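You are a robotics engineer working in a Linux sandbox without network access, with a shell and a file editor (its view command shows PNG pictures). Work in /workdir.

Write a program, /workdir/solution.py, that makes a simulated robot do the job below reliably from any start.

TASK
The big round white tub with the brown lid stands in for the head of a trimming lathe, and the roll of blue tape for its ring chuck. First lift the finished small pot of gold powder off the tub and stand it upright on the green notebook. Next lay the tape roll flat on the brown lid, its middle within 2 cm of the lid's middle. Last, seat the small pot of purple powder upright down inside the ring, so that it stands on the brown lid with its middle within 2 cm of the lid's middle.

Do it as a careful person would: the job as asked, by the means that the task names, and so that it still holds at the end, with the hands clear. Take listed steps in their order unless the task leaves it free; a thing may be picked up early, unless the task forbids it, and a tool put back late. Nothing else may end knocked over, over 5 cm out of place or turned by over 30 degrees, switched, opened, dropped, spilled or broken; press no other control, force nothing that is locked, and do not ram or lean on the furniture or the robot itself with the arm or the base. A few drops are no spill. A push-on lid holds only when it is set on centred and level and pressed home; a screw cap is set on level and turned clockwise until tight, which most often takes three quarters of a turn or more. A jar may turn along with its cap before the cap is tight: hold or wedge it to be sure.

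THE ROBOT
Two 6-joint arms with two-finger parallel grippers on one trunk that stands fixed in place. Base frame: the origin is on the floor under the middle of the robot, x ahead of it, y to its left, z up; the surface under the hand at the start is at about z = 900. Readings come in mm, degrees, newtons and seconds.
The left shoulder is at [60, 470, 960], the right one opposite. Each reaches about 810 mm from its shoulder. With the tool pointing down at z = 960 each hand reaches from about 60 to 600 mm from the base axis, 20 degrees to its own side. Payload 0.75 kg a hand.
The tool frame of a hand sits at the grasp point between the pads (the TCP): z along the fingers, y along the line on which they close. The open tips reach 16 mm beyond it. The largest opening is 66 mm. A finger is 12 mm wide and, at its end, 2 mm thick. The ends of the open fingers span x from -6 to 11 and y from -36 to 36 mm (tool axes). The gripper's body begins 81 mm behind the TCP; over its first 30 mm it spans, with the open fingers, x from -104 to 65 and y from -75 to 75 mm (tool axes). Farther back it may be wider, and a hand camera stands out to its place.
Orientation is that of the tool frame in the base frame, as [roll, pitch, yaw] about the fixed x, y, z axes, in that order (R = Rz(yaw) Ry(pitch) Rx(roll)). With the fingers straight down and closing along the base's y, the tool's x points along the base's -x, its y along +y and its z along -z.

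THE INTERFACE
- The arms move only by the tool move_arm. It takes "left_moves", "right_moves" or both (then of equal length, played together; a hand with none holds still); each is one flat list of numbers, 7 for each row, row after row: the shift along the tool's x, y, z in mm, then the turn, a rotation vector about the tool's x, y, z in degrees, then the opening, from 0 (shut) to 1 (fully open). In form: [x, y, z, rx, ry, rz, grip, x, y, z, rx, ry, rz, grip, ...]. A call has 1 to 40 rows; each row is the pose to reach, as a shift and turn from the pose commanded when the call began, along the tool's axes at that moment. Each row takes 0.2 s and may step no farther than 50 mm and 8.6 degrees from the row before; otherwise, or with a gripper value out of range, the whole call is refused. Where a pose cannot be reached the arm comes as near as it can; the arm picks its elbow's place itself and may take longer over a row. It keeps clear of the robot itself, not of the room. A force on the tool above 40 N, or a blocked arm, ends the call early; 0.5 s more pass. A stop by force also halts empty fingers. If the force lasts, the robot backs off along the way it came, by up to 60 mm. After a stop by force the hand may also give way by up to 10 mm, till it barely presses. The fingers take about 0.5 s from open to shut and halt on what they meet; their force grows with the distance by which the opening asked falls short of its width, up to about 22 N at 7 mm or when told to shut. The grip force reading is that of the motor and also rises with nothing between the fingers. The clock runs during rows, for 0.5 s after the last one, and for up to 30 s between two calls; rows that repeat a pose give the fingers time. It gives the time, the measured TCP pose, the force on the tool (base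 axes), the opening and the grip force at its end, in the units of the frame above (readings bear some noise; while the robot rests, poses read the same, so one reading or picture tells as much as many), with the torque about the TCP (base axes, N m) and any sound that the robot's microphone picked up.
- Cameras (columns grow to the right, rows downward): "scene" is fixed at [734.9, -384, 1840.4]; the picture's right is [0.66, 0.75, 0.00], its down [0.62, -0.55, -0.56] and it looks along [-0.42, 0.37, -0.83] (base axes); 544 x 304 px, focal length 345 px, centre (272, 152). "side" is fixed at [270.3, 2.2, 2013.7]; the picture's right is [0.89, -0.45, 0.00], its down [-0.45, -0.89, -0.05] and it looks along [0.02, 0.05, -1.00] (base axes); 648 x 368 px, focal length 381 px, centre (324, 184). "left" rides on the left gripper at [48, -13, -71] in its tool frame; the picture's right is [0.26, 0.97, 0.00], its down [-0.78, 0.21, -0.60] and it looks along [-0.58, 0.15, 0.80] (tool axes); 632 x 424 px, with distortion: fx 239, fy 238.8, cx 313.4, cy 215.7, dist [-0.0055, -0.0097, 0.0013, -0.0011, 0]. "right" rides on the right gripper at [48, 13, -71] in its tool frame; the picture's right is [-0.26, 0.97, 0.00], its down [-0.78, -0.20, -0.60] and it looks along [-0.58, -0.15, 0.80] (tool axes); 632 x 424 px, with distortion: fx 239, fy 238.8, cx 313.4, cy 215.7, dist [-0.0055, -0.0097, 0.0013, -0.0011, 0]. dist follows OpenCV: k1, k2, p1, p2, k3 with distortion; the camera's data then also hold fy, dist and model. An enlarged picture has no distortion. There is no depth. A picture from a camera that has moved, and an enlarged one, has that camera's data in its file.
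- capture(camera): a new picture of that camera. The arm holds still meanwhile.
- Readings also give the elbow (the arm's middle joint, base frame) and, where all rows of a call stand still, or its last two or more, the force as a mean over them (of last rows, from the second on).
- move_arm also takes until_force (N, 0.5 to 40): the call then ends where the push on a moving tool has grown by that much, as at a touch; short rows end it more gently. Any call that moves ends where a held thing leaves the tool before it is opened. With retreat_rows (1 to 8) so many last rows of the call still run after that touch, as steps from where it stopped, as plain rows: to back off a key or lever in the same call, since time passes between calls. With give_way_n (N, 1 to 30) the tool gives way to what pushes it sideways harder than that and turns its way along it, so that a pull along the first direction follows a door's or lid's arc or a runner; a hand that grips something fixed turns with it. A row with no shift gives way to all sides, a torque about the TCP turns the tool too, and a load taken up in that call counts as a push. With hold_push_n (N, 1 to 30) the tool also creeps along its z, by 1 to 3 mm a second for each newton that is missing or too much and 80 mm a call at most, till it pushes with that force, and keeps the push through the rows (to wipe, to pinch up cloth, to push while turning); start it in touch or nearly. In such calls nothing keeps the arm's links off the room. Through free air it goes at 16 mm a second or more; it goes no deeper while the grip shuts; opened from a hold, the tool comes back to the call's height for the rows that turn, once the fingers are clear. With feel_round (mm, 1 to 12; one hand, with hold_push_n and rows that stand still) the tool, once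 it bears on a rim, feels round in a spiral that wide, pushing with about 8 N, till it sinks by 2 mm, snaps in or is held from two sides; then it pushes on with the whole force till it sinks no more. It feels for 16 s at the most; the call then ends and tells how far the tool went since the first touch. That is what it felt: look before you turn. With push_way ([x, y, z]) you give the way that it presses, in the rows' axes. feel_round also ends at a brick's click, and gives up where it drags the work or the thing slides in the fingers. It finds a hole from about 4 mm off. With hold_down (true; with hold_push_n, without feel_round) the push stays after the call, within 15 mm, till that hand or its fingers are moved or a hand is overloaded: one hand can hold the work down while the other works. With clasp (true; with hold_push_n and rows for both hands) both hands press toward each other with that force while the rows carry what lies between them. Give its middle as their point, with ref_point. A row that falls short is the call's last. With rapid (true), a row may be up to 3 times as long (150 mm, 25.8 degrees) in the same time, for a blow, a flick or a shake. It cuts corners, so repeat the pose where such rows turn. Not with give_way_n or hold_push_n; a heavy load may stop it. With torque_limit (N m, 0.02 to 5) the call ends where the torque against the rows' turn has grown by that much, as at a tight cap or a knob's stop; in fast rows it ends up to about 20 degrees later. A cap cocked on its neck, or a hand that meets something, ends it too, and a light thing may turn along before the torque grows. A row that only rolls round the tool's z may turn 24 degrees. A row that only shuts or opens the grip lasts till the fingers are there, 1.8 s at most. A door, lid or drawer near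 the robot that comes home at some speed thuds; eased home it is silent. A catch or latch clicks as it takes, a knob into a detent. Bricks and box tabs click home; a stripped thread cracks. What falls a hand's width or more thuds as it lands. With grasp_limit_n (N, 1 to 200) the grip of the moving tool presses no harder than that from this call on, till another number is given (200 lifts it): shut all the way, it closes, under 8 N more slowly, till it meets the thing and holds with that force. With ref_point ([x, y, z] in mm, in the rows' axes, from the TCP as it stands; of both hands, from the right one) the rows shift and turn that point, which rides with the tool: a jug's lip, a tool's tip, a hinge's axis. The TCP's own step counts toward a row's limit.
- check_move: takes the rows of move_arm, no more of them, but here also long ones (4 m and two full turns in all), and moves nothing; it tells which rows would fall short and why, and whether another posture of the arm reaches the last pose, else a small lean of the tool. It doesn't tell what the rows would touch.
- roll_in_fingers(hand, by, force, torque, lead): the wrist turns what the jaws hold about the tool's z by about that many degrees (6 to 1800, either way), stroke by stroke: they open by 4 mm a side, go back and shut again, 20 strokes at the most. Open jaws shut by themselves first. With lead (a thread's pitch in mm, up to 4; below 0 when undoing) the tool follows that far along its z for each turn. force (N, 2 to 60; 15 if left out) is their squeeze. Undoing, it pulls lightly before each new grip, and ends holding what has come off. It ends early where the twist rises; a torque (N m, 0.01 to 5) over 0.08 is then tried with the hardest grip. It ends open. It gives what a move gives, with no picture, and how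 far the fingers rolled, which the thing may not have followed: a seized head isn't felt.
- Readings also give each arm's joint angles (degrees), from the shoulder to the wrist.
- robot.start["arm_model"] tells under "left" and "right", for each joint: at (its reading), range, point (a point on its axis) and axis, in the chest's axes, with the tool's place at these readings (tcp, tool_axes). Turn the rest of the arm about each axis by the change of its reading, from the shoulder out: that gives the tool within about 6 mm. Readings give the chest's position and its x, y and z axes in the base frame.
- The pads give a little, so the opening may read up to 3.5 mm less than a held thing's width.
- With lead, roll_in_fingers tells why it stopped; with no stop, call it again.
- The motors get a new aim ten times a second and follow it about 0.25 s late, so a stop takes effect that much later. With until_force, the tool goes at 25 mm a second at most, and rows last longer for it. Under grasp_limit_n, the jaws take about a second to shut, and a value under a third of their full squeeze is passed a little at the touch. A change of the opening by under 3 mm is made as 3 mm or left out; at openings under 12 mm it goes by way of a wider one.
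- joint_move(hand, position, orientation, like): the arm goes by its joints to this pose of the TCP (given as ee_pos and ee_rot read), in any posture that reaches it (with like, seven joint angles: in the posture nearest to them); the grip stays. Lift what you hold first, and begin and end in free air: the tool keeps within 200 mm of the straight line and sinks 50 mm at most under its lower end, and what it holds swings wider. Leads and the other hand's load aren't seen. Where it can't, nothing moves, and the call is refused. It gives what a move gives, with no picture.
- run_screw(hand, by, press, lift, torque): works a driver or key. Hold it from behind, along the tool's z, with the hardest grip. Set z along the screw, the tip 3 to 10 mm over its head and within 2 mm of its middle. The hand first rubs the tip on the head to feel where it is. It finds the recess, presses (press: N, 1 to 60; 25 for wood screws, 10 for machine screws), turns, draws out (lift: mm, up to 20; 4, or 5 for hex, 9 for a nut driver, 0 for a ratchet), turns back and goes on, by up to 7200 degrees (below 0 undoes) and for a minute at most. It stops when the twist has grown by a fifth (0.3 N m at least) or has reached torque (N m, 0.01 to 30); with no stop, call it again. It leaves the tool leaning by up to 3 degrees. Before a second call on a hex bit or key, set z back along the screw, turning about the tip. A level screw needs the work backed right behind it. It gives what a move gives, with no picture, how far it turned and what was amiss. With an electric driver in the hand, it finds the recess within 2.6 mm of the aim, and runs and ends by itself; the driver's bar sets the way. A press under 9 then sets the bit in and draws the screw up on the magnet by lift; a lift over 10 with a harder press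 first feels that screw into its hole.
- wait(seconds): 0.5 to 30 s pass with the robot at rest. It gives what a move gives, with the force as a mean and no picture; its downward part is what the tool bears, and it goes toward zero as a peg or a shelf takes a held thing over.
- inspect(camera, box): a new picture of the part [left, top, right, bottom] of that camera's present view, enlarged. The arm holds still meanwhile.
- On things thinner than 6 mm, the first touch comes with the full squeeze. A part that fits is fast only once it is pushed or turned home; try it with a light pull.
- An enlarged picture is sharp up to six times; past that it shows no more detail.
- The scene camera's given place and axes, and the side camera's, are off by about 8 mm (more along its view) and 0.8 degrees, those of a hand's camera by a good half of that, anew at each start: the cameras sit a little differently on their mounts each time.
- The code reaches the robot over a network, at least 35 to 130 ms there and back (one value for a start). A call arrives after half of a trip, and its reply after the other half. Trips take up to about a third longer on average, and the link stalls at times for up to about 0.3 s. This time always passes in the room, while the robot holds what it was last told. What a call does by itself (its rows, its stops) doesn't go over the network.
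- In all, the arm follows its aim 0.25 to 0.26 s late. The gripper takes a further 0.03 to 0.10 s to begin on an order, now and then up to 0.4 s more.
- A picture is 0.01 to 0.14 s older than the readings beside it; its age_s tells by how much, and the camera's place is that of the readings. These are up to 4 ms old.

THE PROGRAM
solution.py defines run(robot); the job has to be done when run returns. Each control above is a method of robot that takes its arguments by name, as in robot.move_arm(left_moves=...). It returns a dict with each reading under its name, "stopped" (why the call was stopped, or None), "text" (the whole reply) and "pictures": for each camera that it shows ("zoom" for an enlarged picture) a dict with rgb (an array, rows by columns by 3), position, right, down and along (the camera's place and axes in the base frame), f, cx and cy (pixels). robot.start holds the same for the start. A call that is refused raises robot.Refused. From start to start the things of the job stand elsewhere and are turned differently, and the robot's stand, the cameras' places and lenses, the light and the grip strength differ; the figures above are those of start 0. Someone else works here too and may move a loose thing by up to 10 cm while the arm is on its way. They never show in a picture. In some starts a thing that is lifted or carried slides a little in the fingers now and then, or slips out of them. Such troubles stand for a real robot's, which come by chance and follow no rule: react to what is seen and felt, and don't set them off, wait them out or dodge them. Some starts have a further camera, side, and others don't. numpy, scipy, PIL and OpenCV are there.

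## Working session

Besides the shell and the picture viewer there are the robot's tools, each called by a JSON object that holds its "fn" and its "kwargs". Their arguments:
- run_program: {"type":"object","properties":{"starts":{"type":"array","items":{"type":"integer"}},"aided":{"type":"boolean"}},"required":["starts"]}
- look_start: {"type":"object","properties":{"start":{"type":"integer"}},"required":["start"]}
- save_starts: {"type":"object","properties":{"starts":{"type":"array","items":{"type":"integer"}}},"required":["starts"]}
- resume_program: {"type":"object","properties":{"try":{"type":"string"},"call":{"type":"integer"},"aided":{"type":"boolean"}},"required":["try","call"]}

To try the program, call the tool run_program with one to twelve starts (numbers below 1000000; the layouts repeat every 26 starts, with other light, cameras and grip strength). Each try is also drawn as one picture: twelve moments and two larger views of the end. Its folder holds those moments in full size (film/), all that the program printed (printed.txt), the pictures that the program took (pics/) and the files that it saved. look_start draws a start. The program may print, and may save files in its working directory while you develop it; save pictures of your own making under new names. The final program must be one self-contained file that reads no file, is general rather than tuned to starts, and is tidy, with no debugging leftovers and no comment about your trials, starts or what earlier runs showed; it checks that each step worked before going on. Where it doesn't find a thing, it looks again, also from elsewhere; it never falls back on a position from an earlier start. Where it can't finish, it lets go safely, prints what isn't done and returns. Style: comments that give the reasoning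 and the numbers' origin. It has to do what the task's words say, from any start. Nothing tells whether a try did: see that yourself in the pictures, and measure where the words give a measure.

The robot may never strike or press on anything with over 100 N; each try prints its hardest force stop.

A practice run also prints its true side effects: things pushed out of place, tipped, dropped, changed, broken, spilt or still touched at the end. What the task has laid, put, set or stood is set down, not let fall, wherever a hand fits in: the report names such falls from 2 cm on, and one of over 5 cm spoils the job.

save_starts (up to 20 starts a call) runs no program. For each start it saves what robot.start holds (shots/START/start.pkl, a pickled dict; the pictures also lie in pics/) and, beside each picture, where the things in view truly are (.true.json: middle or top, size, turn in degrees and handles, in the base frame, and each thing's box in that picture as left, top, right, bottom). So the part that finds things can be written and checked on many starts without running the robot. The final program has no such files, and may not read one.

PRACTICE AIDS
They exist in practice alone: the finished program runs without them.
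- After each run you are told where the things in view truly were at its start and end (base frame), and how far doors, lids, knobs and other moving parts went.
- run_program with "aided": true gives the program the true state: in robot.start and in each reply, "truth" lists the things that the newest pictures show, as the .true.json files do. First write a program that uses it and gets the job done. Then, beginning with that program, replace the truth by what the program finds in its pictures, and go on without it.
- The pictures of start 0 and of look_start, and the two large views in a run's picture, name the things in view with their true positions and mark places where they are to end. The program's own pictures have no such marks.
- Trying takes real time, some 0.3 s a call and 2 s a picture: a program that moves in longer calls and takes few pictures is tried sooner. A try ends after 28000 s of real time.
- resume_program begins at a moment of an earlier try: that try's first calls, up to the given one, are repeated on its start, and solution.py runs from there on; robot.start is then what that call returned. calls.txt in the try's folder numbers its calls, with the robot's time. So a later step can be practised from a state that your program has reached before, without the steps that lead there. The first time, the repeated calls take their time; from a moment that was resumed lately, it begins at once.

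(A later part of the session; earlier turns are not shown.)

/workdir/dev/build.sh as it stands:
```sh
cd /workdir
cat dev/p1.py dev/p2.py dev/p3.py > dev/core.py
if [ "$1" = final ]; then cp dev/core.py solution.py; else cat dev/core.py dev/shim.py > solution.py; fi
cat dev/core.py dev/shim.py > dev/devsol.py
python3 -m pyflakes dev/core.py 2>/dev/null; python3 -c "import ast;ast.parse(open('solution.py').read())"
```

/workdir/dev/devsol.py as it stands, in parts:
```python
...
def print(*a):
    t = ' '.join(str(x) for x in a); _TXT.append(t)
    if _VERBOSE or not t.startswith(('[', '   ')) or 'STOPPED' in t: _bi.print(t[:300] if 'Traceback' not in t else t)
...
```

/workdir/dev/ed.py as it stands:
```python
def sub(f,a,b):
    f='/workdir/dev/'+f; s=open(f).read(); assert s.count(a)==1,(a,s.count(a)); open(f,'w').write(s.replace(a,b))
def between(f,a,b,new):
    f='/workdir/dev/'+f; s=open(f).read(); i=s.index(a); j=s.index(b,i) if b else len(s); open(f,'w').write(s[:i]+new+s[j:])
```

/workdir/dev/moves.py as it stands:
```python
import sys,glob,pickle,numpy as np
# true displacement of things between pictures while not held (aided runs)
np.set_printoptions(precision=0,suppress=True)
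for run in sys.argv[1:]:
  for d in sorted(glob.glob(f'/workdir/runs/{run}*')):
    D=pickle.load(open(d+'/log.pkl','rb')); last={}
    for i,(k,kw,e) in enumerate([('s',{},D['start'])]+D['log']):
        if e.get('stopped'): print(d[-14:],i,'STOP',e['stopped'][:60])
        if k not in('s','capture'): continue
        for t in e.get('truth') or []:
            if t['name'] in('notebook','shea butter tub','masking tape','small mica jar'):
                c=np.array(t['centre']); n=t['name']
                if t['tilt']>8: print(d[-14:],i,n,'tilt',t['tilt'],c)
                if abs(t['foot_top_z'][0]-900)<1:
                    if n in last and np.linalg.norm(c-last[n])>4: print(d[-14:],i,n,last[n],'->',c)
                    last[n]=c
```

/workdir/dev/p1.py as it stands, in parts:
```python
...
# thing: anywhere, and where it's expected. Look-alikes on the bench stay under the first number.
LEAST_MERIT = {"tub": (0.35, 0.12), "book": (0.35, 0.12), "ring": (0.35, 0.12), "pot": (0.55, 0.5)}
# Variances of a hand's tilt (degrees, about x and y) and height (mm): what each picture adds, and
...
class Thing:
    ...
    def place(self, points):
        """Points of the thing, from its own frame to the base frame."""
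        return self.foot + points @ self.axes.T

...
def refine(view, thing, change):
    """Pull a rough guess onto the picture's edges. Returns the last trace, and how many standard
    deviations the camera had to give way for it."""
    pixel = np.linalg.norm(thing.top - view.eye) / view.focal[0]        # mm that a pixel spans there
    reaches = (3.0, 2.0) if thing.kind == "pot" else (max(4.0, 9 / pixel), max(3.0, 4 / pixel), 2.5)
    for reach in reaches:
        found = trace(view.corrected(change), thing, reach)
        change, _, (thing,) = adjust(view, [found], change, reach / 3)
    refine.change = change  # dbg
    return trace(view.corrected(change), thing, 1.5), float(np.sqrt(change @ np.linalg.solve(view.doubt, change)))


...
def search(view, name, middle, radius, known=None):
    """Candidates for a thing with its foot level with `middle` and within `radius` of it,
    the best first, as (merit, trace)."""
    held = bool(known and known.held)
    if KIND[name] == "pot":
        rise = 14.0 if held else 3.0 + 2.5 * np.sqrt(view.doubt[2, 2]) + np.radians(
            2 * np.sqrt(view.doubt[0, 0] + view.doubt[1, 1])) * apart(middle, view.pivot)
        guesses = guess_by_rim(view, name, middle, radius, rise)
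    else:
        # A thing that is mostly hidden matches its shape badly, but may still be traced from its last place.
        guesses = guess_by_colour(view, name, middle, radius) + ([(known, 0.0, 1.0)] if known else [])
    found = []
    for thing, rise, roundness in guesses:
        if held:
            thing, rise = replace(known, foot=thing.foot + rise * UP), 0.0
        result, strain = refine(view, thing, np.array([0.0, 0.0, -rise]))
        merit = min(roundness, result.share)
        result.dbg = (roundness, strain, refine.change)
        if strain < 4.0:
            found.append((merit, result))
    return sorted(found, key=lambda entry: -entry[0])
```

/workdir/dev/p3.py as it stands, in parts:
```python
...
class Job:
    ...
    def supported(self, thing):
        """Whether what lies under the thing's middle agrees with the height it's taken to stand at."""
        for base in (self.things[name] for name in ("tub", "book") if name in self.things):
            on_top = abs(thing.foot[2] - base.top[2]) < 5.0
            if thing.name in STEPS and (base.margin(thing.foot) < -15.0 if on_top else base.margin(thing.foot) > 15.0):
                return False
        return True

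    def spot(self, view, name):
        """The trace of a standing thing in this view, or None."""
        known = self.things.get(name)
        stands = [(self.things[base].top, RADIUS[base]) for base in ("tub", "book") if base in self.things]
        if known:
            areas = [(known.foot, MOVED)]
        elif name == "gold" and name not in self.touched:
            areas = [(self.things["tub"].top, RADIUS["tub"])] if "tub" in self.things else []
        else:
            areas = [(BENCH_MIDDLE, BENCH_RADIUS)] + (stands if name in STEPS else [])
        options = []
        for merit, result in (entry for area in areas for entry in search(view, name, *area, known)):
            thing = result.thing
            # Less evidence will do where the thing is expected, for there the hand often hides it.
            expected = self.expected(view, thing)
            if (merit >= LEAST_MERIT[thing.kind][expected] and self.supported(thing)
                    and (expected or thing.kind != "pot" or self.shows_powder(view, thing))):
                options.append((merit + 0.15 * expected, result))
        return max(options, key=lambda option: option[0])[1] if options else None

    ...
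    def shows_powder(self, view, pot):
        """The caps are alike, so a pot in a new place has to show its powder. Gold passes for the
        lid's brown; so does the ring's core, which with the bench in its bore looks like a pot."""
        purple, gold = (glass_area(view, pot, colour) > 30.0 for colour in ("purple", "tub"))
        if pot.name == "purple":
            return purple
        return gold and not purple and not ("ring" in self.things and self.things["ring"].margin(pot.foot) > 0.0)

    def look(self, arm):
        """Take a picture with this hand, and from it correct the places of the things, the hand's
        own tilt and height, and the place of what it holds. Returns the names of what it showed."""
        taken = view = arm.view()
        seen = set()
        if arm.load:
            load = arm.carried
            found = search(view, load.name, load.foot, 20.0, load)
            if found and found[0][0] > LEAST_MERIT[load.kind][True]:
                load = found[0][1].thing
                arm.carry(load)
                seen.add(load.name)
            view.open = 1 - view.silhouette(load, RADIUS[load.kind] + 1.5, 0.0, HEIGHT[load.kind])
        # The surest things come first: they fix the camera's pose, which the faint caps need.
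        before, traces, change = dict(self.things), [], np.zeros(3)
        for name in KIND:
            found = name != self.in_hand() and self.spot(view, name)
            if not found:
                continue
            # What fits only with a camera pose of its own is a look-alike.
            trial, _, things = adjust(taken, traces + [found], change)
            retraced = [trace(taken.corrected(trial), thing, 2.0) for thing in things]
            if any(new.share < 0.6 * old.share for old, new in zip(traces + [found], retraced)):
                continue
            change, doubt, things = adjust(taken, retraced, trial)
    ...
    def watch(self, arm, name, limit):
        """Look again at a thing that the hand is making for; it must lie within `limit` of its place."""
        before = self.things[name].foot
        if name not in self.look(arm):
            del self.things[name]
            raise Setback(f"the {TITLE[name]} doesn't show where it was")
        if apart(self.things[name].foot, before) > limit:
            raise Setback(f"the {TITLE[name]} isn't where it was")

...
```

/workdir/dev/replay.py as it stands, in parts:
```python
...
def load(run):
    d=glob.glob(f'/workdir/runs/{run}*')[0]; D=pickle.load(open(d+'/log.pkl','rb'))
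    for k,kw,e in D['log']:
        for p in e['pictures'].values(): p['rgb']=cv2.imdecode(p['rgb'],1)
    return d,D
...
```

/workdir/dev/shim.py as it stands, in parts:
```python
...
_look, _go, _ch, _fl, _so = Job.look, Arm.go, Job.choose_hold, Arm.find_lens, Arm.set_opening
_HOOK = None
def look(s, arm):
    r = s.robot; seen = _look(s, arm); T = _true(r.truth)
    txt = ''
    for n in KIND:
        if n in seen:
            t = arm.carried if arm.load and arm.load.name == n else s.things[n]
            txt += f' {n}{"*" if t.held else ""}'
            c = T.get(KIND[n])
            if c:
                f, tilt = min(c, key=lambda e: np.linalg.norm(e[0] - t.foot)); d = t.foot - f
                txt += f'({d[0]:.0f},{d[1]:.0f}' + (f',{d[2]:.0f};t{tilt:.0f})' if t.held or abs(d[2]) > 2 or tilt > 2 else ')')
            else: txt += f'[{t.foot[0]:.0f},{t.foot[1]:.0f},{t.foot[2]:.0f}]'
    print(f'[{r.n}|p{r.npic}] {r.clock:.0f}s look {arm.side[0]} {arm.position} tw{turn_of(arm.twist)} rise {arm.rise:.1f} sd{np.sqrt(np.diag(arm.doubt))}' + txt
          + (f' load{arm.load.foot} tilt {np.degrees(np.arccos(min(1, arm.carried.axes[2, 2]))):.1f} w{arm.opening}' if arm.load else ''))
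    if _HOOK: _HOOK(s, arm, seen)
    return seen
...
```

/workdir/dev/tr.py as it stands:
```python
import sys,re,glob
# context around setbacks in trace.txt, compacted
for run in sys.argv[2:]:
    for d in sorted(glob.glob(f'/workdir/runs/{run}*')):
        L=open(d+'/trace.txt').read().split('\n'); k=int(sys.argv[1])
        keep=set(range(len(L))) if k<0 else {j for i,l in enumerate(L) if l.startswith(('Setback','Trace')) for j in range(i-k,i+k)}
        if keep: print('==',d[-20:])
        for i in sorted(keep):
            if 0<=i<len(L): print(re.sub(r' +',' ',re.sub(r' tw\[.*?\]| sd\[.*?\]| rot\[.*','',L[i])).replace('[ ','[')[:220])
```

```bash
cd /workdir; python3 - <<'E'
import pickle,numpy as np
np.set_printoptions(precision=2,suppress=True,linewidth=200)
R=pickle.load(open('/tmp/caps.pkl','rb')); m=lambda r:r['share']*r['round']
G={}
for r in R:
    if r['d']<22: G.setdefault((r['run'],r['n'],round(r['z']/20),r['held']),[]).append(r)
for nm,sel in(('held',lambda r:r['held']),('near',lambda r:not r['held'] and r['lat']<75),('far',lambda r:not r['held'] and r['lat']>=75)):
    B=[sorted(g,key=m)[::-1] for g in G.values() if sel(max(g,key=m))]
    print(nm,len(B),np.percentile([m(g[0]) for g in B],[0,1,3,10,50]))
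    for g in sorted(B,key=lambda g:m(g[0]))[:7 if nm!='far' else 0]: print('   ',g[0]['run'],g[0]['n'],g[0]['z'],[np.array([r['share'],r['round'],r['d']]) for r in g[:2]])
bad=[r for r in R if r['d']>=30+.06*r['lat'] and not r['inring']]
for nm,B in(('bad near',[r for r in bad if r['lat']<75]),('bad far',[r for r in bad if r['lat']>=75])):
    print(nm,len(B),np.percentile([m(r) for r in B],[100,99.5,98,90]),[(r['run'],r['n'],round(float(m(r)),2)) for r in sorted(B,key=m)[::-1][:5]])
E
```

```text
held 131 [0.73 0.75 0.77 0.8  0.86]
    008_start20 7 983.0 [array([0.95, 0.77, 4.19]), array([ 0.22,  0.36, 20.12])]
    008_start26 33 1077.0 [array([0.86, 0.86, 3.18]), array([ 0.6 ,  0.22, 15.59])]
    008_start20 9 916.0 [array([0.9 , 0.84, 3.4 ])]
    008_start23 28 1079.0 [array([0.91, 0.85, 4.49]), array([ 0.3 ,  0.27, 12.22])]
    008_start21 8 931.0 [array([0.94, 0.82, 3.55]), array([ 0.42,  0.2 , 14.65])]
    008_start22 22 1083.0 [array([0.95, 0.83, 2.73]), array([ 0.49,  0.25, 14.98])]
    008_start25 23 1083.0 [array([0.94, 0.84, 0.95]), array([ 0.25,  0.25, 16.43])]
near 156 [0.28 0.41 0.46 0.57 0.83]
    007_start13 19 900.0 [array([ 0.62,  0.44, 15.62]), array([ 0.66,  0.37, 18.45])]
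    008_start26 28 900.0 [array([ 0.89,  0.44, 15.44])]
    008_start26 21 900.0 [array([ 0.96,  0.44, 21.45])]
    008_start26 26 900.0 [array([ 0.96,  0.46, 13.76]), array([ 0.79,  0.37, 18.74])]
    008_start26 23 900.0 [array([ 0.93,  0.48, 20.75])]
    008_start10 19 900.0 [array([0.72, 0.66, 1.49]), array([ 0.69,  0.34, 13.21])]
    008_start26 31 900.0 [array([ 0.9 ,  0.57, 11.81])]
far 277 [-0.31 -0.22 -0.18  0.09  0.67]
bad near 200 [0.29 0.29 0.25 0.19] [('007_start14', 17, 0.29), ('008_start19', 18, 0.29), ('008_start21', 4, 0.28), ('007_start12', 5, 0.26), ('007_start12', 4, 0.24)]
bad far 1404 [0.71 0.4  0.32 0.21] [('007_start9', 4, 0.71), ('008_start24', 4, 0.68), ('007_start15', 4, 0.67), ('008_start22', 11, 0.57), ('007_start11', 27, 0.45)]
```

```bash
cd /workdir; python3 - <<'E'
import sys; sys.path.insert(0,'/workdir/dev')
from ed import *
sub('p1.py','''        merit = min(roundness, result.share)
        result.dbg = (roundness, strain, refine.change)
        if strain < 4.0:
            found.append((merit, result))''','''        result.dbg = (roundness, strain)
        if strain < 4.0:
            found.append((roundness * result.share, result))''')
sub('p1.py','''    refine.change = change  # dbg
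''','')
sub('p1.py','"pot": (0.55, 0.5)}','"pot": (0.4, 0.33)}')
sub('p3.py','''    def spot(self, view, name):''','''    def spot(self, view, name, watched):''')
sub('p3.py','''            if (merit >= LEAST_MERIT[thing.kind][expected] and self.supported(thing)
                    and (expected or thing.kind != "pot" or self.shows_powder(view, thing))):''','''            if (merit >= LEAST_MERIT[thing.kind][expected] and self.supported(thing)
                    and (thing.kind != "pot" or watched and expected or self.shows_powder(view, thing))):''')
sub('p3.py','''        """The caps are alike, so a pot in a new place has to show its powder. Gold passes for the
        lid's brown; so does the ring's core, which with the bench in its bore looks like a pot."""''','''        """The caps are alike, and like any round patch of bench. So a pot has to show its powder,
        unless the hand is right over its known place. Gold passes for the lid's brown; so does the
        ring's core, which with the bench in its bore looks like a pot."""''')
sub('p3.py','''    def look(self, arm):''','''    def look(self, arm, watched=None):''')
sub('p3.py','self.spot(view, name)','self.spot(view, name, name == watched)')
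sub('p3.py','if name not in self.look(arm):','if name not in self.look(arm, name):')
sub('shim.py','def look(s, arm):','def look(s, arm, watched=None):')
sub('shim.py','seen = _look(s, arm);','seen = _look(s, arm, watched);')
E
sh dev/build.sh
```

```text
(no output)
```

{"fn": "run_program", "kwargs": {"starts": [26,27,28,29,30,31,32,33,34,35,36,37], "aided": true}}

```text
start 26: the program ran to its end; ended at 181 s after 110 calls; force stops 0; side effects: none; picture: runs/009_start26/film.png
truly, at the start (base frame, mm): small mica jar middle [460.0, 50.0, 1030.0], turned -90.0 degrees; notebook middle [378.0, -197.0, 906.0], turned 14.0 degrees; masking tape middle [377.0, 348.0, 912.0], turned -137.0 degrees; shea butter tub middle [460.0, 50.0, 955.0], turned -90.0 degrees; small mica jar middle [350.0, 170.0, 920.0], turned 90.0 degrees; jar lid middle [350.0, 170.0, 937.0], turned 90.0 degrees; jar lid middle [460.0, 50.0, 1047.0], turned -90.0 degrees; blue piping bag middle [663.0, 117.0, 914.0]
truly, at the end (base frame, mm): small mica jar middle [380.0, -195.0, 933.0], turned -100.0 degrees; notebook middle [378.0, -197.0, 906.0], turned 14.0 degrees; masking tape middle [462.0, 50.0, 1022.0], turned -160.0 degrees; shea butter tub middle [460.0, 50.0, 955.0], turned -90.0 degrees; small mica jar middle [461.0, 51.0, 1030.0], turned 91.0 degrees; jar lid middle [380.0, -195.0, 950.0], turned -100.0 degrees; teaspoon middle [480.0, -620.0, 907.0], turned -15.0 degrees; tare key middle [662.0, -449.0, 935.0], slid to -0.0 (shut 0.0, open 2.0); silicone spatula middle [437.0, -730.0, 904.0], turned -6.0 degrees; jar lid middle [461.0, 51.0, 1047.0], turned 91.0 degrees
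truly, parts that move: tare key slides from 0 (shut) to 2 (open) mm: -0 at the start, -0 to -0 on the way, -0 at the end; yellow clip bar turns from 0 (shut) to 60 (open) degrees: 52 at the start, 52 to 52 on the way, 52 at the end; top left unit drawer slides from 0 (shut) to 475 (open) mm: 0 at the start, 0 to 0 on the way, 0 at the end; left bench cupboard door turns from 0 (shut) to 108 (open) degrees: 0 at the start, 0 to 0 on the way, 0 at the end
Done.
calls 110 pics 27 clock 181.1

start 27: the program ran to its end; ended at 236 s after 151 calls; force stops 0; side effects: none; picture: runs/009_start27/film.png
truly, at the start (base frame, mm): small mica jar middle [410.0, 0.0, 1030.0], turned -90.0 degrees; notebook middle [406.0, -226.0, 906.0], turned -167.0 degrees; masking tape middle [420.0, 295.0, 912.0], turned -6.0 degrees; shea butter tub middle [410.0, 0.0, 955.0], turned -90.0 degrees; small mica jar middle [300.0, 120.0, 920.0], turned 90.0 degrees; jar lid middle [410.0, 0.0, 1047.0], turned -90.0 degrees; jar lid middle [300.0, 120.0, 937.0], turned 90.0 degrees; blue piping bag middle [613.0, 67.0, 914.0]
truly, at the end (base frame, mm): small mica jar middle [405.0, -225.0, 933.0], turned -105.0 degrees; notebook middle [406.0, -226.0, 906.0], turned -167.0 degrees; masking tape middle [413.0, -2.0, 1022.0], turned -8.0 degrees; shea butter tub middle [410.0, 0.0, 955.0], turned -90.0 degrees; small mica jar middle [413.0, -1.0, 1030.0], turned 92.0 degrees; jar lid middle [405.0, -225.0, 950.0], turned -105.0 degrees; teaspoon middle [430.0, -670.0, 907.0], turned -15.0 degrees; tare key middle [612.0, -499.0, 935.0], slid to -0.0 (shut 0.0, open 2.0); star nozzle middle [619.0, -310.0, 909.0], turned -163.0 degrees; silicone spatula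 middle [388.0, -780.0, 904.0], turned -6.0 degrees; top left unit drawer middle [467.0, 650.0, 779.0], slid to 0.0 (shut 0.0, open 475.0)
truly, parts that move: tare key slides from 0 (shut) to 2 (open) mm: -0 at the start, -0 to -0 on the way, -0 at the end; top left unit drawer slides from 0 (shut) to 475 (open) mm: 0 at the start, 0 to 0 on the way, 0 at the end; yellow clip bar turns from 0 (shut) to 60 (open) degrees: 52 at the start, 52 to 52 on the way, 52 at the end
Setback: the tape roll isn't where it was.
Setback: the tub doesn't show where it was.
Setback: the tub doesn't show where it was.
Setback: the tub doesn't show where it was.
Done.
calls 151 pics 42 clock 235.8

start 28: the program ran to its end; ended at 156 s after 94 calls; force stops 0; side effects: none; picture: runs/009_start28/film.png
truly, at the start (base frame, mm): small mica jar middle [410.0, 50.0, 1030.0], turned -90.0 degrees; notebook middle [367.0, -210.0, 906.0], turned 75.0 degrees; masking tape middle [386.0, 344.0, 912.0], turned -177.0 degrees; shea butter tub middle [410.0, 50.0, 955.0], turned -90.0 degrees; small mica jar middle [300.0, 170.0, 920.0], turned 90.0 degrees; jar lid middle [410.0, 50.0, 1047.0], turned -90.0 degrees; jar lid middle [300.0, 170.0, 937.0], turned 90.0 degrees; blue piping bag middle [613.0, 117.0, 914.0]; leaf nozzle middle [669.0, 267.0, 910.0], turned 67.0 degrees
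truly, at the end (base frame, mm): small mica jar middle [368.0, -207.0, 933.0], turned -104.0 degrees; notebook middle [367.0, -210.0, 906.0], turned 75.0 degrees; masking tape middle [415.0, 51.0, 1022.0], turned 170.0 degrees; shea butter tub middle [410.0, 50.0, 955.0], turned -90.0 degrees; small mica jar middle [416.0, 50.0, 1030.0], turned 91.0 degrees; jar lid middle [368.0, -207.0, 950.0], turned -104.0 degrees; teaspoon middle [430.0, -620.0, 907.0], turned -15.0 degrees; tare key middle [612.0, -449.0, 935.0], slid to -0.0 (shut 0.0, open 2.0); silicone spatula middle [388.0, -730.0, 904.0], turned -6.0 degrees; jar lid middle [416.0, 50.0, 1047.0], turned 91.0 degrees; star nozzle middle [619.0, -260.0, 909.0], turned -163.0 degrees; lifting ribbon middle [690.0, 374.0, 924.0], its own corners [[717.0, 330.0, 979.0], [750.0, 357.0, 979.0], [626.0, 429.0, 900.0], [608.0, 391.0, 900.0]], 74% lying open; spare soap raspberry middle [588.0, 714.0, 910.0], turned -50.0 degrees
truly, parts that move: tare key slides from 0 (shut) to 2 (open) mm: -0 at the start, -0 to -0 on the way, -0 at the end; yellow clip bar turns from 0 (shut) to 60 (open) degrees: 52 at the start, 52 to 52 on the way, 52 at the end; top left unit drawer slides from 0 (shut) to 475 (open) mm: 0 at the start, 0 to 0 on the way, 0 at the end
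Done.
calls 94 pics 26 clock 155.9

start 29: the program ran to its end; ended at 195 s after 114 calls; force stops 0; side effects: none; picture: runs/009_start29/film.png
truly, at the start (base frame, mm): small mica jar middle [460.0, -50.0, 1030.0], turned -90.0 degrees; notebook middle [464.0, -220.0, 906.0], turned 92.0 degrees; masking tape middle [517.0, 112.0, 912.0], turned -98.0 degrees; shea butter tub middle [460.0, -50.0, 955.0], turned -90.0 degrees; small mica jar middle [350.0, 70.0, 920.0], turned 90.0 degrees; jar lid middle [350.0, 70.0, 937.0], turned 90.0 degrees; jar lid middle [460.0, -50.0, 1047.0], turned -90.0 degrees
truly, at the end (base frame, mm): small mica jar middle [464.0, -218.0, 933.0], turned -105.0 degrees; notebook middle [464.0, -220.0, 906.0], turned 92.0 degrees; masking tape middle [463.0, -51.0, 1022.0], turned -112.0 degrees; shea butter tub middle [460.0, -50.0, 955.0], turned -90.0 degrees; small mica jar middle [464.0, -52.0, 1030.0], turned 74.0 degrees; jar lid middle [464.0, -218.0, 950.0], turned -105.0 degrees; teaspoon middle [480.0, -720.0, 907.0], turned -15.0 degrees; tare key middle [662.0, -549.0, 935.0], slid to -0.0 (shut 0.0, open 2.0); spare soap raspberry middle [638.0, 614.0, 910.0], turned -50.0 degrees; jar lid middle [464.0, -52.0, 1047.0], turned 74.0 degrees; star nozzle middle [669.0, -360.0, 909.0], turned -163.0 degrees; top left unit drawer middle [517.0, 600.0, 779.0], slid to 0.0 (shut 0.0, open 475.0); spare soap raspberry middle [630.0, 670.0, 910.0], turned -90.0 degrees
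truly, parts that move: tare key slides from 0 (shut) to 2 (open) mm: -0 at the start, -0 to -0 on the way, -0 at the end; top left unit drawer slides from 0 (shut) to 475 (open) mm: 0 at the start, 0 to 0 on the way, 0 at the end; yellow clip bar turns from 0 (shut) to 60 (open) degrees: 52 at the start, 52 to 52 on the way, 52 at the end; left bench cupboard door turns from 0 (shut) to 108 (open) degrees: 0 at the start, 0 to 0 on the way, 0 at the end
Done.
calls 114 pics 28 clock 195.0

start 30: the program ran to its end; ended at 159 s after 103 calls; force stops 0; side effects: none; picture: runs/009_start30/film.png
truly, at the start (base frame, mm): small mica jar middle [460.0, 50.0, 1030.0], turned -90.0 degrees; notebook middle [460.0, -242.0, 906.0], turned -142.0 degrees; masking tape middle [359.0, 287.0, 912.0], turned -145.0 degrees; shea butter tub middle [460.0, 50.0, 955.0], turned -90.0 degrees; small mica jar middle [350.0, 170.0, 920.0], turned 90.0 degrees; jar lid middle [350.0, 170.0, 937.0], turned 90.0 degrees; jar lid middle [460.0, 50.0, 1047.0], turned -90.0 degrees
truly, at the end (base frame, mm): small mica jar middle [456.0, -246.0, 933.0], turned -113.0 degrees; notebook middle [460.0, -242.0, 906.0], turned -142.0 degrees; masking tape middle [459.0, 51.0, 1022.0], turned -165.0 degrees; shea butter tub middle [460.0, 50.0, 955.0], turned -90.0 degrees; small mica jar middle [457.0, 51.0, 1030.0], turned 89.0 degrees; jar lid middle [456.0, -246.0, 950.0], turned -113.0 degrees; teaspoon middle [480.0, -620.0, 907.0], turned -15.0 degrees; silicone spatula middle [437.0, -730.0, 904.0], turned -6.0 degrees; tare key middle [662.0, -449.0, 935.0], slid to -0.0 (shut 0.0, open 2.0); jar lid middle [457.0, 51.0, 1047.0], turned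 89.0 degrees
truly, parts that move: yellow clip bar turns from 0 (shut) to 60 (open) degrees: 52 at the start, 52 to 52 on the way, 52 at the end; tare key slides from 0 (shut) to 2 (open) mm: -0 at the start, -0 to -0 on the way, -0 at the end; yellow clip hook turns from 0 (shut) to 20 (open) degrees: -0 at the start, -0 to -0 on the way, -0 at the end; top left unit drawer slides from 0 (shut) to 475 (open) mm: 0 at the start, 0 to 0 on the way, 0 at the end
Done.
calls 103 pics 28 clock 158.5

start 31: the program ran to its end; ended at 152 s after 98 calls; force stops 0; side effects: none; picture: runs/009_start31/film.png
truly, at the start (base frame, mm): small mica jar middle [410.0, 0.0, 1030.0], turned -90.0 degrees; notebook middle [387.0, -270.0, 906.0], turned 129.0 degrees; masking tape middle [378.0, 291.0, 912.0], turned 79.0 degrees; shea butter tub middle [410.0, 0.0, 955.0], turned -90.0 degrees; small mica jar middle [300.0, 120.0, 920.0], turned 90.0 degrees; jar lid middle [410.0, 0.0, 1047.0], turned -90.0 degrees; jar lid middle [300.0, 120.0, 937.0], turned 90.0 degrees; blue piping bag middle [613.0, 67.0, 914.0]
truly, at the end (base frame, mm): small mica jar middle [386.0, -268.0, 933.0], turned -111.0 degrees; notebook middle [387.0, -270.0, 906.0], turned 129.0 degrees; masking tape middle [410.0, 0.0, 1022.0], turned 57.0 degrees; shea butter tub middle [410.0, 0.0, 955.0], turned -90.0 degrees; small mica jar middle [412.0, -2.0, 1030.0], turned 94.0 degrees; jar lid middle [386.0, -268.0, 950.0], turned -111.0 degrees; teaspoon middle [430.0, -670.0, 907.0], turned -15.0 degrees; tare key middle [612.0, -499.0, 935.0], slid to -0.0 (shut 0.0, open 2.0); star nozzle middle [619.0, -310.0, 909.0], turned -163.0 degrees; spare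 soap raspberry middle [588.0, 664.0, 910.0], turned -50.0 degrees; silicone spatula middle [387.0, -780.0, 904.0], turned -6.0 degrees; lifting ribbon middle [690.0, 324.0, 924.0], its own corners [[717.0, 279.0, 979.0], [751.0, 306.0, 979.0], [626.0, 379.0, 900.0], [608.0, 340.0, 900.0]], 74% lying open; spare soap raspberry middle [580.0, 720.0, 910.0], turned -90.0 degrees; top left unit drawer middle [467.0, 650.0, 779.0], slid to 0.0 (shut 0.0, open 475.0)
truly, parts that move: tare key slides from 0 (shut) to 2 (open) mm: -0 at the start, -0 to -0 on the way, -0 at the end; top left unit drawer slides from 0 (shut) to 475 (open) mm: 0 at the start, 0 to 0 on the way, 0 at the end; yellow clip bar turns from 0 (shut) to 60 (open) degrees: 52 at the start, 52 to 52 on the way, 52 at the end
Done.
calls 98 pics 27 clock 152.0

start 32: the program ran to its end; ended at 135 s after 79 calls; force stops 0; side effects: none; picture: runs/009_start32/film.png
truly, at the start (base frame, mm): small mica jar middle [410.0, 0.0, 1030.0], turned -90.0 degrees; notebook middle [351.0, -223.0, 906.0], turned 15.0 degrees; masking tape middle [328.0, 311.0, 912.0], turned 124.0 degrees; shea butter tub middle [410.0, 0.0, 955.0], turned -90.0 degrees; small mica jar middle [300.0, 120.0, 920.0], turned 90.0 degrees; jar lid middle [410.0, 0.0, 1047.0], turned -90.0 degrees; jar lid middle [300.0, 120.0, 937.0], turned 90.0 degrees; blue piping bag middle [613.0, 67.0, 914.0]; leaf nozzle middle [669.0, 217.0, 910.0], turned 67.0 degrees
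truly, at the end (base frame, mm): small mica jar middle [356.0, -222.0, 933.0], turned -105.0 degrees; notebook middle [351.0, -223.0, 906.0], turned 15.0 degrees; masking tape middle [411.0, 1.0, 1022.0], turned 97.0 degrees; shea butter tub middle [410.0, 0.0, 955.0], turned -90.0 degrees; small mica jar middle [411.0, 1.0, 1030.0], turned 91.0 degrees; jar lid middle [356.0, -222.0, 950.0], turned -105.0 degrees; teaspoon middle [430.0, -670.0, 907.0], turned -15.0 degrees; tare key middle [612.0, -499.0, 935.0], slid to -0.0 (shut 0.0, open 2.0); star nozzle middle [619.0, -310.0, 909.0], turned -163.0 degrees; silicone spatula middle [387.0, -780.0, 904.0], turned -6.0 degrees
truly, parts that move: tare key slides from 0 (shut) to 2 (open) mm: -0 at the start, -0 to -0 on the way, -0 at the end; yellow clip bar turns from 0 (shut) to 60 (open) degrees: 52 at the start, 52 to 52 on the way, 52 at the end; top left unit drawer slides from 0 (shut) to 475 (open) mm: 0 at the start, 0 to 0 on the way, 0 at the end
Done.
calls 79 pics 24 clock 134.7

start 33: the program ran to its end; ended at 158 s after 98 calls; force stops 0; side effects: none; picture: runs/009_start33/film.png
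truly, at the start (base frame, mm): small mica jar middle [410.0, 0.0, 1030.0], turned -90.0 degrees; notebook middle [400.0, -196.0, 906.0], turned 99.0 degrees; masking tape middle [431.0, 334.0, 912.0], turned 14.0 degrees; shea butter tub middle [410.0, 0.0, 955.0], turned -90.0 degrees; small mica jar middle [300.0, 120.0, 920.0], turned 90.0 degrees; jar lid middle [410.0, 0.0, 1047.0], turned -90.0 degrees; jar lid middle [300.0, 120.0, 937.0], turned 90.0 degrees; blue piping bag middle [613.0, 67.0, 914.0]
truly, at the end (base frame, mm): small mica jar middle [398.0, -193.0, 933.0], turned -105.0 degrees; notebook middle [400.0, -196.0, 906.0], turned 99.0 degrees; masking tape middle [411.0, -1.0, 1022.0], turned -19.0 degrees; shea butter tub middle [410.0, 0.0, 955.0], turned -90.0 degrees; small mica jar middle [409.0, 0.0, 1030.0], turned 91.0 degrees; jar lid middle [398.0, -193.0, 950.0], turned -105.0 degrees; teaspoon middle [430.0, -670.0, 907.0], turned -15.0 degrees; tare key middle [612.0, -499.0, 935.0], slid to -0.0 (shut 0.0, open 2.0); star nozzle middle [619.0, -310.0, 909.0], turned -163.0 degrees; spare soap raspberry middle [588.0, 664.0, 910.0], turned -50.0 degrees; silicone spatula middle [388.0, -780.0, 904.0], turned -6.0 degrees; spare soap raspberry middle [580.0, 720.0, 910.0], turned -90.0 degrees
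truly, parts that move: tare key slides from 0 (shut) to 2 (open) mm: -0 at the start, -0 to -0 on the way, -0 at the end; top left unit drawer slides from 0 (shut) to 475 (open) mm: 0 at the start, 0 to 0 on the way, 0 at the end; yellow clip bar turns from 0 (shut) to 60 (open) degrees: 52 at the start, 52 to 52 on the way, 52 at the end
Done.
calls 98 pics 26 clock 158.2

start 34: the program ran to its end; ended at 165 s after 99 calls; force stops 0; side effects: none; picture: runs/009_start34/film.png
truly, at the start (base frame, mm): small mica jar middle [410.0, 0.0, 1030.0], turned -90.0 degrees; notebook middle [365.0, -264.0, 906.0], turned -146.0 degrees; masking tape middle [499.0, 267.0, 912.0], turned -11.0 degrees; shea butter tub middle [410.0, 0.0, 955.0], turned -90.0 degrees; small mica jar middle [300.0, 120.0, 920.0], turned 90.0 degrees; jar lid middle [410.0, 0.0, 1047.0], turned -90.0 degrees; jar lid middle [300.0, 120.0, 937.0], turned 90.0 degrees; blue piping bag middle [613.0, 67.0, 914.0]
truly, at the end (base frame, mm): small mica jar middle [366.0, -267.0, 933.0], turned -110.0 degrees; notebook middle [365.0, -264.0, 906.0], turned -146.0 degrees; masking tape middle [411.0, 0.0, 1022.0], turned -43.0 degrees; shea butter tub middle [410.0, 0.0, 955.0], turned -90.0 degrees; small mica jar middle [412.0, 1.0, 1030.0], turned 92.0 degrees; jar lid middle [366.0, -267.0, 950.0], turned -110.0 degrees; teaspoon middle [430.0, -670.0, 907.0], turned -15.0 degrees; tare key middle [612.0, -499.0, 935.0], slid to -0.0 (shut 0.0, open 2.0); star nozzle middle [619.0, -310.0, 909.0], turned -163.0 degrees; spare soap raspberry middle [588.0, 664.0, 910.0], turned -50.0 degrees; silicone spatula middle [387.0, -780.0, 904.0], turned -6.0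 degrees; lifting ribbon middle [690.0, 324.0, 924.0], its own corners [[717.0, 279.0, 979.0], [751.0, 306.0, 979.0], [626.0, 379.0, 900.0], [608.0, 340.0, 900.0]], 74% lying open; spare soap raspberry middle [580.0, 720.0, 910.0], turned -90.0 degrees
truly, parts that move: tare key slides from 0 (shut) to 2 (open) mm: -0 at the start, -0 to -0 on the way, -0 at the end; yellow clip bar turns from 0 (shut) to 60 (open) degrees: 52 at the start, 52 to 52 on the way, 52 at the end
Done.
calls 99 pics 26 clock 164.8

start 35: the program ran to its end; ended at 183 s after 108 calls; force stops 0; side effects: none; picture: runs/009_start35/film.png
truly, at the start (base frame, mm): small mica jar middle [410.0, 0.0, 1030.0], turned -90.0 degrees; notebook middle [407.0, -242.0, 906.0], turned -125.0 degrees; masking tape middle [404.0, 171.0, 912.0], turned -95.0 degrees; shea butter tub middle [410.0, 0.0, 955.0], turned -90.0 degrees; small mica jar middle [300.0, 120.0, 920.0], turned 90.0 degrees; jar lid middle [410.0, 0.0, 1047.0], turned -90.0 degrees; jar lid middle [300.0, 120.0, 937.0], turned 90.0 degrees; blue piping bag middle [613.0, 67.0, 914.0]
truly, at the end (base frame, mm): small mica jar middle [405.0, -245.0, 933.0], turned -113.0 degrees; notebook middle [407.0, -242.0, 906.0], turned -125.0 degrees; masking tape middle [410.0, 1.0, 1022.0], turned -111.0 degrees; shea butter tub middle [410.0, 0.0, 955.0], turned -90.0 degrees; small mica jar middle [409.0, 1.0, 1030.0], turned 76.0 degrees; jar lid middle [405.0, -245.0, 950.0], turned -113.0 degrees; teaspoon middle [430.0, -670.0, 907.0], turned -15.0 degrees; tare key middle [612.0, -499.0, 935.0], slid to -0.0 (shut 0.0, open 2.0); star nozzle middle [619.0, -310.0, 909.0], turned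 -163.0 degrees; spare soap raspberry middle [588.0, 664.0, 910.0], turned -50.0 degrees; silicone spatula middle [387.0, -780.0, 904.0], turned -6.0 degrees
truly, parts that move: tare key slides from 0 (shut) to 2 (open) mm: -0 at the start, -0 to -0 on the way, -0 at the end; yellow clip bar turns from 0 (shut) to 60 (open) degrees: 52 at the start, 52 to 52 on the way, 52 at the end
Setback: the right arm doesn't get to its aim.
Setback: the purple pot doesn't show where it was.
Done.
calls 108 pics 29 clock 183.2

start 36: the program ran to its end; ended at 170 s after 103 calls; force stops 0; side effects: none; picture: runs/009_start36/film.png
truly, at the start (base frame, mm): small mica jar middle [410.0, -50.0, 1030.0], turned -90.0 degrees; notebook middle [388.0, -390.0, 906.0], turned -178.0 degrees; masking tape middle [426.0, 268.0, 912.0], turned 78.0 degrees; shea butter tub middle [410.0, -50.0, 955.0], turned -90.0 degrees; small mica jar middle [300.0, 70.0, 920.0], turned 90.0 degrees; jar lid middle [410.0, -50.0, 1047.0], turned -90.0 degrees; jar lid middle [300.0, 70.0, 937.0], turned 90.0 degrees; blue piping bag middle [613.0, 17.0, 914.0]; star nozzle middle [619.0, -360.0, 909.0], turned -163.0 degrees
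truly, at the end (base frame, mm): small mica jar middle [388.0, -391.0, 933.0], turned -127.0 degrees; notebook middle [388.0, -390.0, 906.0], turned -178.0 degrees; masking tape middle [410.0, -49.0, 1022.0], turned 49.0 degrees; shea butter tub middle [410.0, -50.0, 955.0], turned -90.0 degrees; small mica jar middle [410.0, -50.0, 1030.0], turned 75.0 degrees; jar lid middle [388.0, -391.0, 950.0], turned -127.0 degrees; tare key middle [612.0, -549.0, 935.0], slid to -0.0 (shut 0.0, open 2.0); spare soap raspberry middle [588.0, 614.0, 910.0], turned -50.0 degrees; star nozzle middle [619.0, -360.0, 909.0], turned -163.0 degrees; teaspoon middle [430.0, -720.0, 907.0], turned -15.0 degrees; jar lid middle [410.0, -50.0, 1047.0], turned 75.0 degrees; spare soap raspberry middle [580.0, 670.0, 910.0], turned -90.0 degrees; spare soap raspberry middle [642.0, 608.0, 910.0], turned 30.0 degrees; embed tray middle [630.0, 640.0, 905.0], turned -90.0 degrees
truly, parts that move: tare key slides from 0 (shut) to 2 (open) mm: -0 at the start, -0 to -0 on the way, -0 at the end; top left unit drawer slides from 0 (shut) to 475 (open) mm: 0 at the start, 0 to 0 on the way, 0 at the end
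Done.
calls 103 pics 27 clock 169.7

start 37: the program ran to its end; ended at 166 s after 103 calls; force stops 0; side effects: none; picture: runs/009_start37/film.png
truly, at the start (base frame, mm): small mica jar middle [460.0, 50.0, 1030.0], turned -90.0 degrees; notebook middle [390.0, -169.0, 906.0], turned -141.0 degrees; masking tape middle [419.0, 348.0, 912.0], turned -106.0 degrees; shea butter tub middle [460.0, 50.0, 955.0], turned -90.0 degrees; small mica jar middle [350.0, 170.0, 920.0], turned 90.0 degrees; jar lid middle [350.0, 170.0, 937.0], turned 90.0 degrees; jar lid middle [460.0, 50.0, 1047.0], turned -90.0 degrees; blue piping bag middle [663.0, 117.0, 914.0]
truly, at the end (base frame, mm): small mica jar middle [387.0, -171.0, 933.0], turned -100.0 degrees; notebook middle [390.0, -169.0, 906.0], turned -141.0 degrees; masking tape middle [461.0, 50.0, 1022.0], turned -131.0 degrees; shea butter tub middle [460.0, 50.0, 955.0], turned -90.0 degrees; small mica jar middle [463.0, 51.0, 1030.0], turned 93.0 degrees; jar lid middle [387.0, -171.0, 950.0], turned -100.0 degrees; teaspoon middle [480.0, -620.0, 907.0], turned -15.0 degrees; silicone spatula middle [438.0, -730.0, 904.0], turned -6.0 degrees; tare key middle [662.0, -449.0, 935.0], slid to -0.0 (shut 0.0, open 2.0); jar lid middle [463.0, 51.0, 1047.0], turned 93.0 degrees
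truly, parts that move: tare key slides from 0 (shut) to 2 (open) mm: -0 at the start, -0 to -0 on the way, -0 at the end; yellow clip bar turns from 0 (shut) to 60 (open) degrees: 52 at the start, 52 to 52 on the way, 52 at the end; top left unit drawer slides from 0 (shut) to 475 (open) mm: 0 at the start, 0 to 0 on the way, 0 at the end; left bench cupboard door turns from 0 (shut) to 108 (open) degrees: 0 at the start, 0 to 0 on the way, 0 at the end
Done.
calls 103 pics 26 clock 165.7
```

```bash
cd /workdir; python3 dev/tr.py 2 009_start27 009_start35 | cut -c1-190 | head -32; python3 dev/moves.py 009 | cut -c4-
```

```text
== dir/runs/009_start27
[50|p13] 84s look l [359.4 336.8 1021. ] rise 2.4 ring(-1,1)
[53|p14] 88s look l [413.6 342.7 961.2] rise 1.8 ring(-2,2)
Setback: the tape roll isn't where it was.
 plan ring: left [-2. -47. 20.] lean 32.0 swing 25.0
[69|p18] 110s look l [382.8 90.3 1080.1] rise 4.6 ring*(2,2,7;t5) tub(-0,1) book(-17,14) gold(-14,14) load[-9.3 -45.7 19. ] tilt 4.4 w17.5
[71|p19] 113s look l [384.1 -37.4 1051.2] rise 4.9 ring*(1,1,12;t8) book(-17,14) gold(-14,14) load[-7.6 -46. 21.9] tilt 7.6 w16.3
Setback: the tub doesn't show where it was.
[75|p20] 120s look l [270.5 270.2 1167.2] rise 4.0 ring*(2,1,14;t9) tub(-0,-1) book(-17,14) gold(-14,14) purple(0,1) load[-7.5 -46. 21.9] tilt 8.5 w16.3
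[78|p21] 124s look l [394. 78.1 1076. ] rise 4.9 ring*(1,1,13;t9) tub(-1,1) book(-17,14) gold(-14,14) load[-7.5 -46. 22.1] tilt 9.0 w16.3
[82|p22] 129s look l [382.4 -37.3 1057.9] rise 5.5 ring*(1,1,13;t9) book(-17,14) gold(-14,14) load[-7.5 -46. 22.2] tilt 8.0 w16.3
Setback: the tub doesn't show where it was.
[86|p23] 136s look l [270.7 269.3 1165.9] rise 3.5 ring*(4,1,18;t13) tub(0,-1) book(-17,14) gold(-14,14) purple(-1,3) load[-6.1 -46.2 22.9] tilt 13.1 w15.4
[88|p24] 140s look l [393. 80.2 1070. ] rise 4.9 ring*(2,1,17;t13) tub(-1,1) book(-17,14) gold(-14,14) load[-6.1 -46.2 23.1] tilt 12.6 w15.4
[90|p25] 142s look l [384.1 -38.5 1065.3] rise 5.0 ring*(3,1,18;t13) book(-17,14) gold(-14,14) load[-6.1 -46.3 23.2] tilt 13.0 w15.4
Setback: the tub doesn't show where it was.
[94|p26] 149s look l [377.8 182.8 959.1] rise 5.0 ring*(4,2,20;t13) load[-6.1 -46.2 23. ] tilt 13.4 w15.4
== dir/runs/009_start35
 plan gold: right [-1.5 0. 39. ] lean 41.0 swing 25.0
[13|p4] 37s look r [384.1 -7. 1155.4] rise 8.9 ring(11,17) tub(8,-9) gold(7,-9) purple(14,-10)
Setback: the right arm doesn't get to its aim.
 plan gold: right [-1.5 0. 39. ] lean 32.0 swing 25.0
 plan purple: left [-1.5 0. 39. ] lean 32.0 swing 25.0
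[72|p20] 122s look l [260. 106.5 1039.5] rise 6.0
Setback: the purple pot doesn't show where it was.
[76|p21] 128s look l [269.1 272.6 1171.1] rise 4.7 ring(8,13) tub(8,13) book(3,-13) gold(5,-10) purple(13,12)
009_start27 53 masking tape [420. 295. 912.] -> [378. 228. 912.]
009_start27 75 masking tape tilt 9 [ 288.  311. 1155.]
009_start27 78 masking tape tilt 9 [ 422.  113. 1064.]
009_start27 82 masking tape tilt 9 [ 410.   -2. 1045.]
009_start27 86 masking tape tilt 13 [ 288.  310. 1153.]
009_start27 88 masking tape tilt 13 [ 421.  115. 1058.]
009_start27 90 masking tape tilt 13 [ 412.   -4. 1053.]
009_start27 94 masking tape tilt 13 [382. 227. 944.]
009_start28 56 masking tape tilt 21 [ 344.  -29. 1057.]
009_start31 57 masking tape tilt 10 [ 321.  -90. 1064.]
```

```bash
cd /workdir; python3 dev/replay.py 009_start27:18,19,25 009_start35:4,20,21; python3 - <<'E'
import pickle,numpy as np
D=pickle.load(open('runs/009_start35/log.pkl','rb'))
for i in range(11,18):
    k,kw,e=D['log'][i]; print(i+1,k,np.round(np.reshape(kw.get('right_moves',[0]*7),(-1,7))[-1],1),e.get('right_ee_pos'),e.get('right_joint angles'),[a for a in e if 'reach' in a])
E
python3 dev/tr.py -1 009_start28 | sed -n 20,26p | cut -c1-200
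```

```text
12 move_arm [  39.7 -354.2   37.3   18.3    1.9  -23.1    1. ] [384.7, -9.0, 1146.8] [62.6, 21.6, 0.0, 52.4, -23.5, 73.0, -145.1] []
13 capture [0 0 0 0 0 0 0] None None []
14 move_arm [-17.4  21.5  56.1   0.   -0.6   0.6   1. ] [414.7, -15.8, 1091.0] [58.8, 21.6, 0.0, 63.0, -22.5, 62.3, -144.2] []
15 move_arm [-9.5 -9.2 23.2 -1.  -1.8 -1.1  1. ] [417.6, -7.3, 1067.8] [59.0, 24.8, 0.0, 61.8, -22.7, 62.6, -144.1] []
16 move_arm [ 24.3   1.  -31.6   0.1  -0.1  -0.1   1. ] [417.7, -7.1, 1109.2] [59.1, 26.3, 0.0, 51.5, -21.7, 70.8, -147.3] []
17 move_arm [ -2.8   5.3 -93.4   0.6   0.8   0.4   1. ] [369.0, -30.4, 1163.1] [62.8, 19.0, 0.0, 52.0, -22.2, 79.2, -147.3] []
18 move_arm [-19.3  -0.7  29.6   0.1  -8.3   0.3   1. ] [367.8, -34.3, 1146.8] [60.9, 21.3, 0.0, 49.0, -16.9, 84.1, -148.9] []
[50|p14] 89s look l [371.1 386.2 960.3] rise -4.0 ring(-4,-6)
[52|p15] 91s look l [372.7 383.7 920.1] rise -3.2 ring(-5,-7)
 [53] grip 0 -> 19.7 at [371.8 382.5 919.3]
[56|p16] 99s look l [343.1 9.8 1073. ] rise -4.6 ring*(-3,-9,22;t21) tub(-8,-6) load[-1. 46.4 29.6] tilt 21.0 w16.9
[59|p17] 103s look l [417.1 88.5 1059.2] rise -3.1 ring*(-3,-7,3;t2) tub(-2,-7) book(2,-8) load[-0.3 46.2 29.9] tilt 2.1 w16.0
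[62|p18] 107s look l [421.6 87.6 1045.5] rise -3.5 ring*(-2,-7,6;t5) tub(-3,-7) book(2,-8) load[-0.5 46.3 29.6] tilt 5.6 w15.8
 [64] grip 40 -> 39.8 at [418.8 88.1 1044. ]
```

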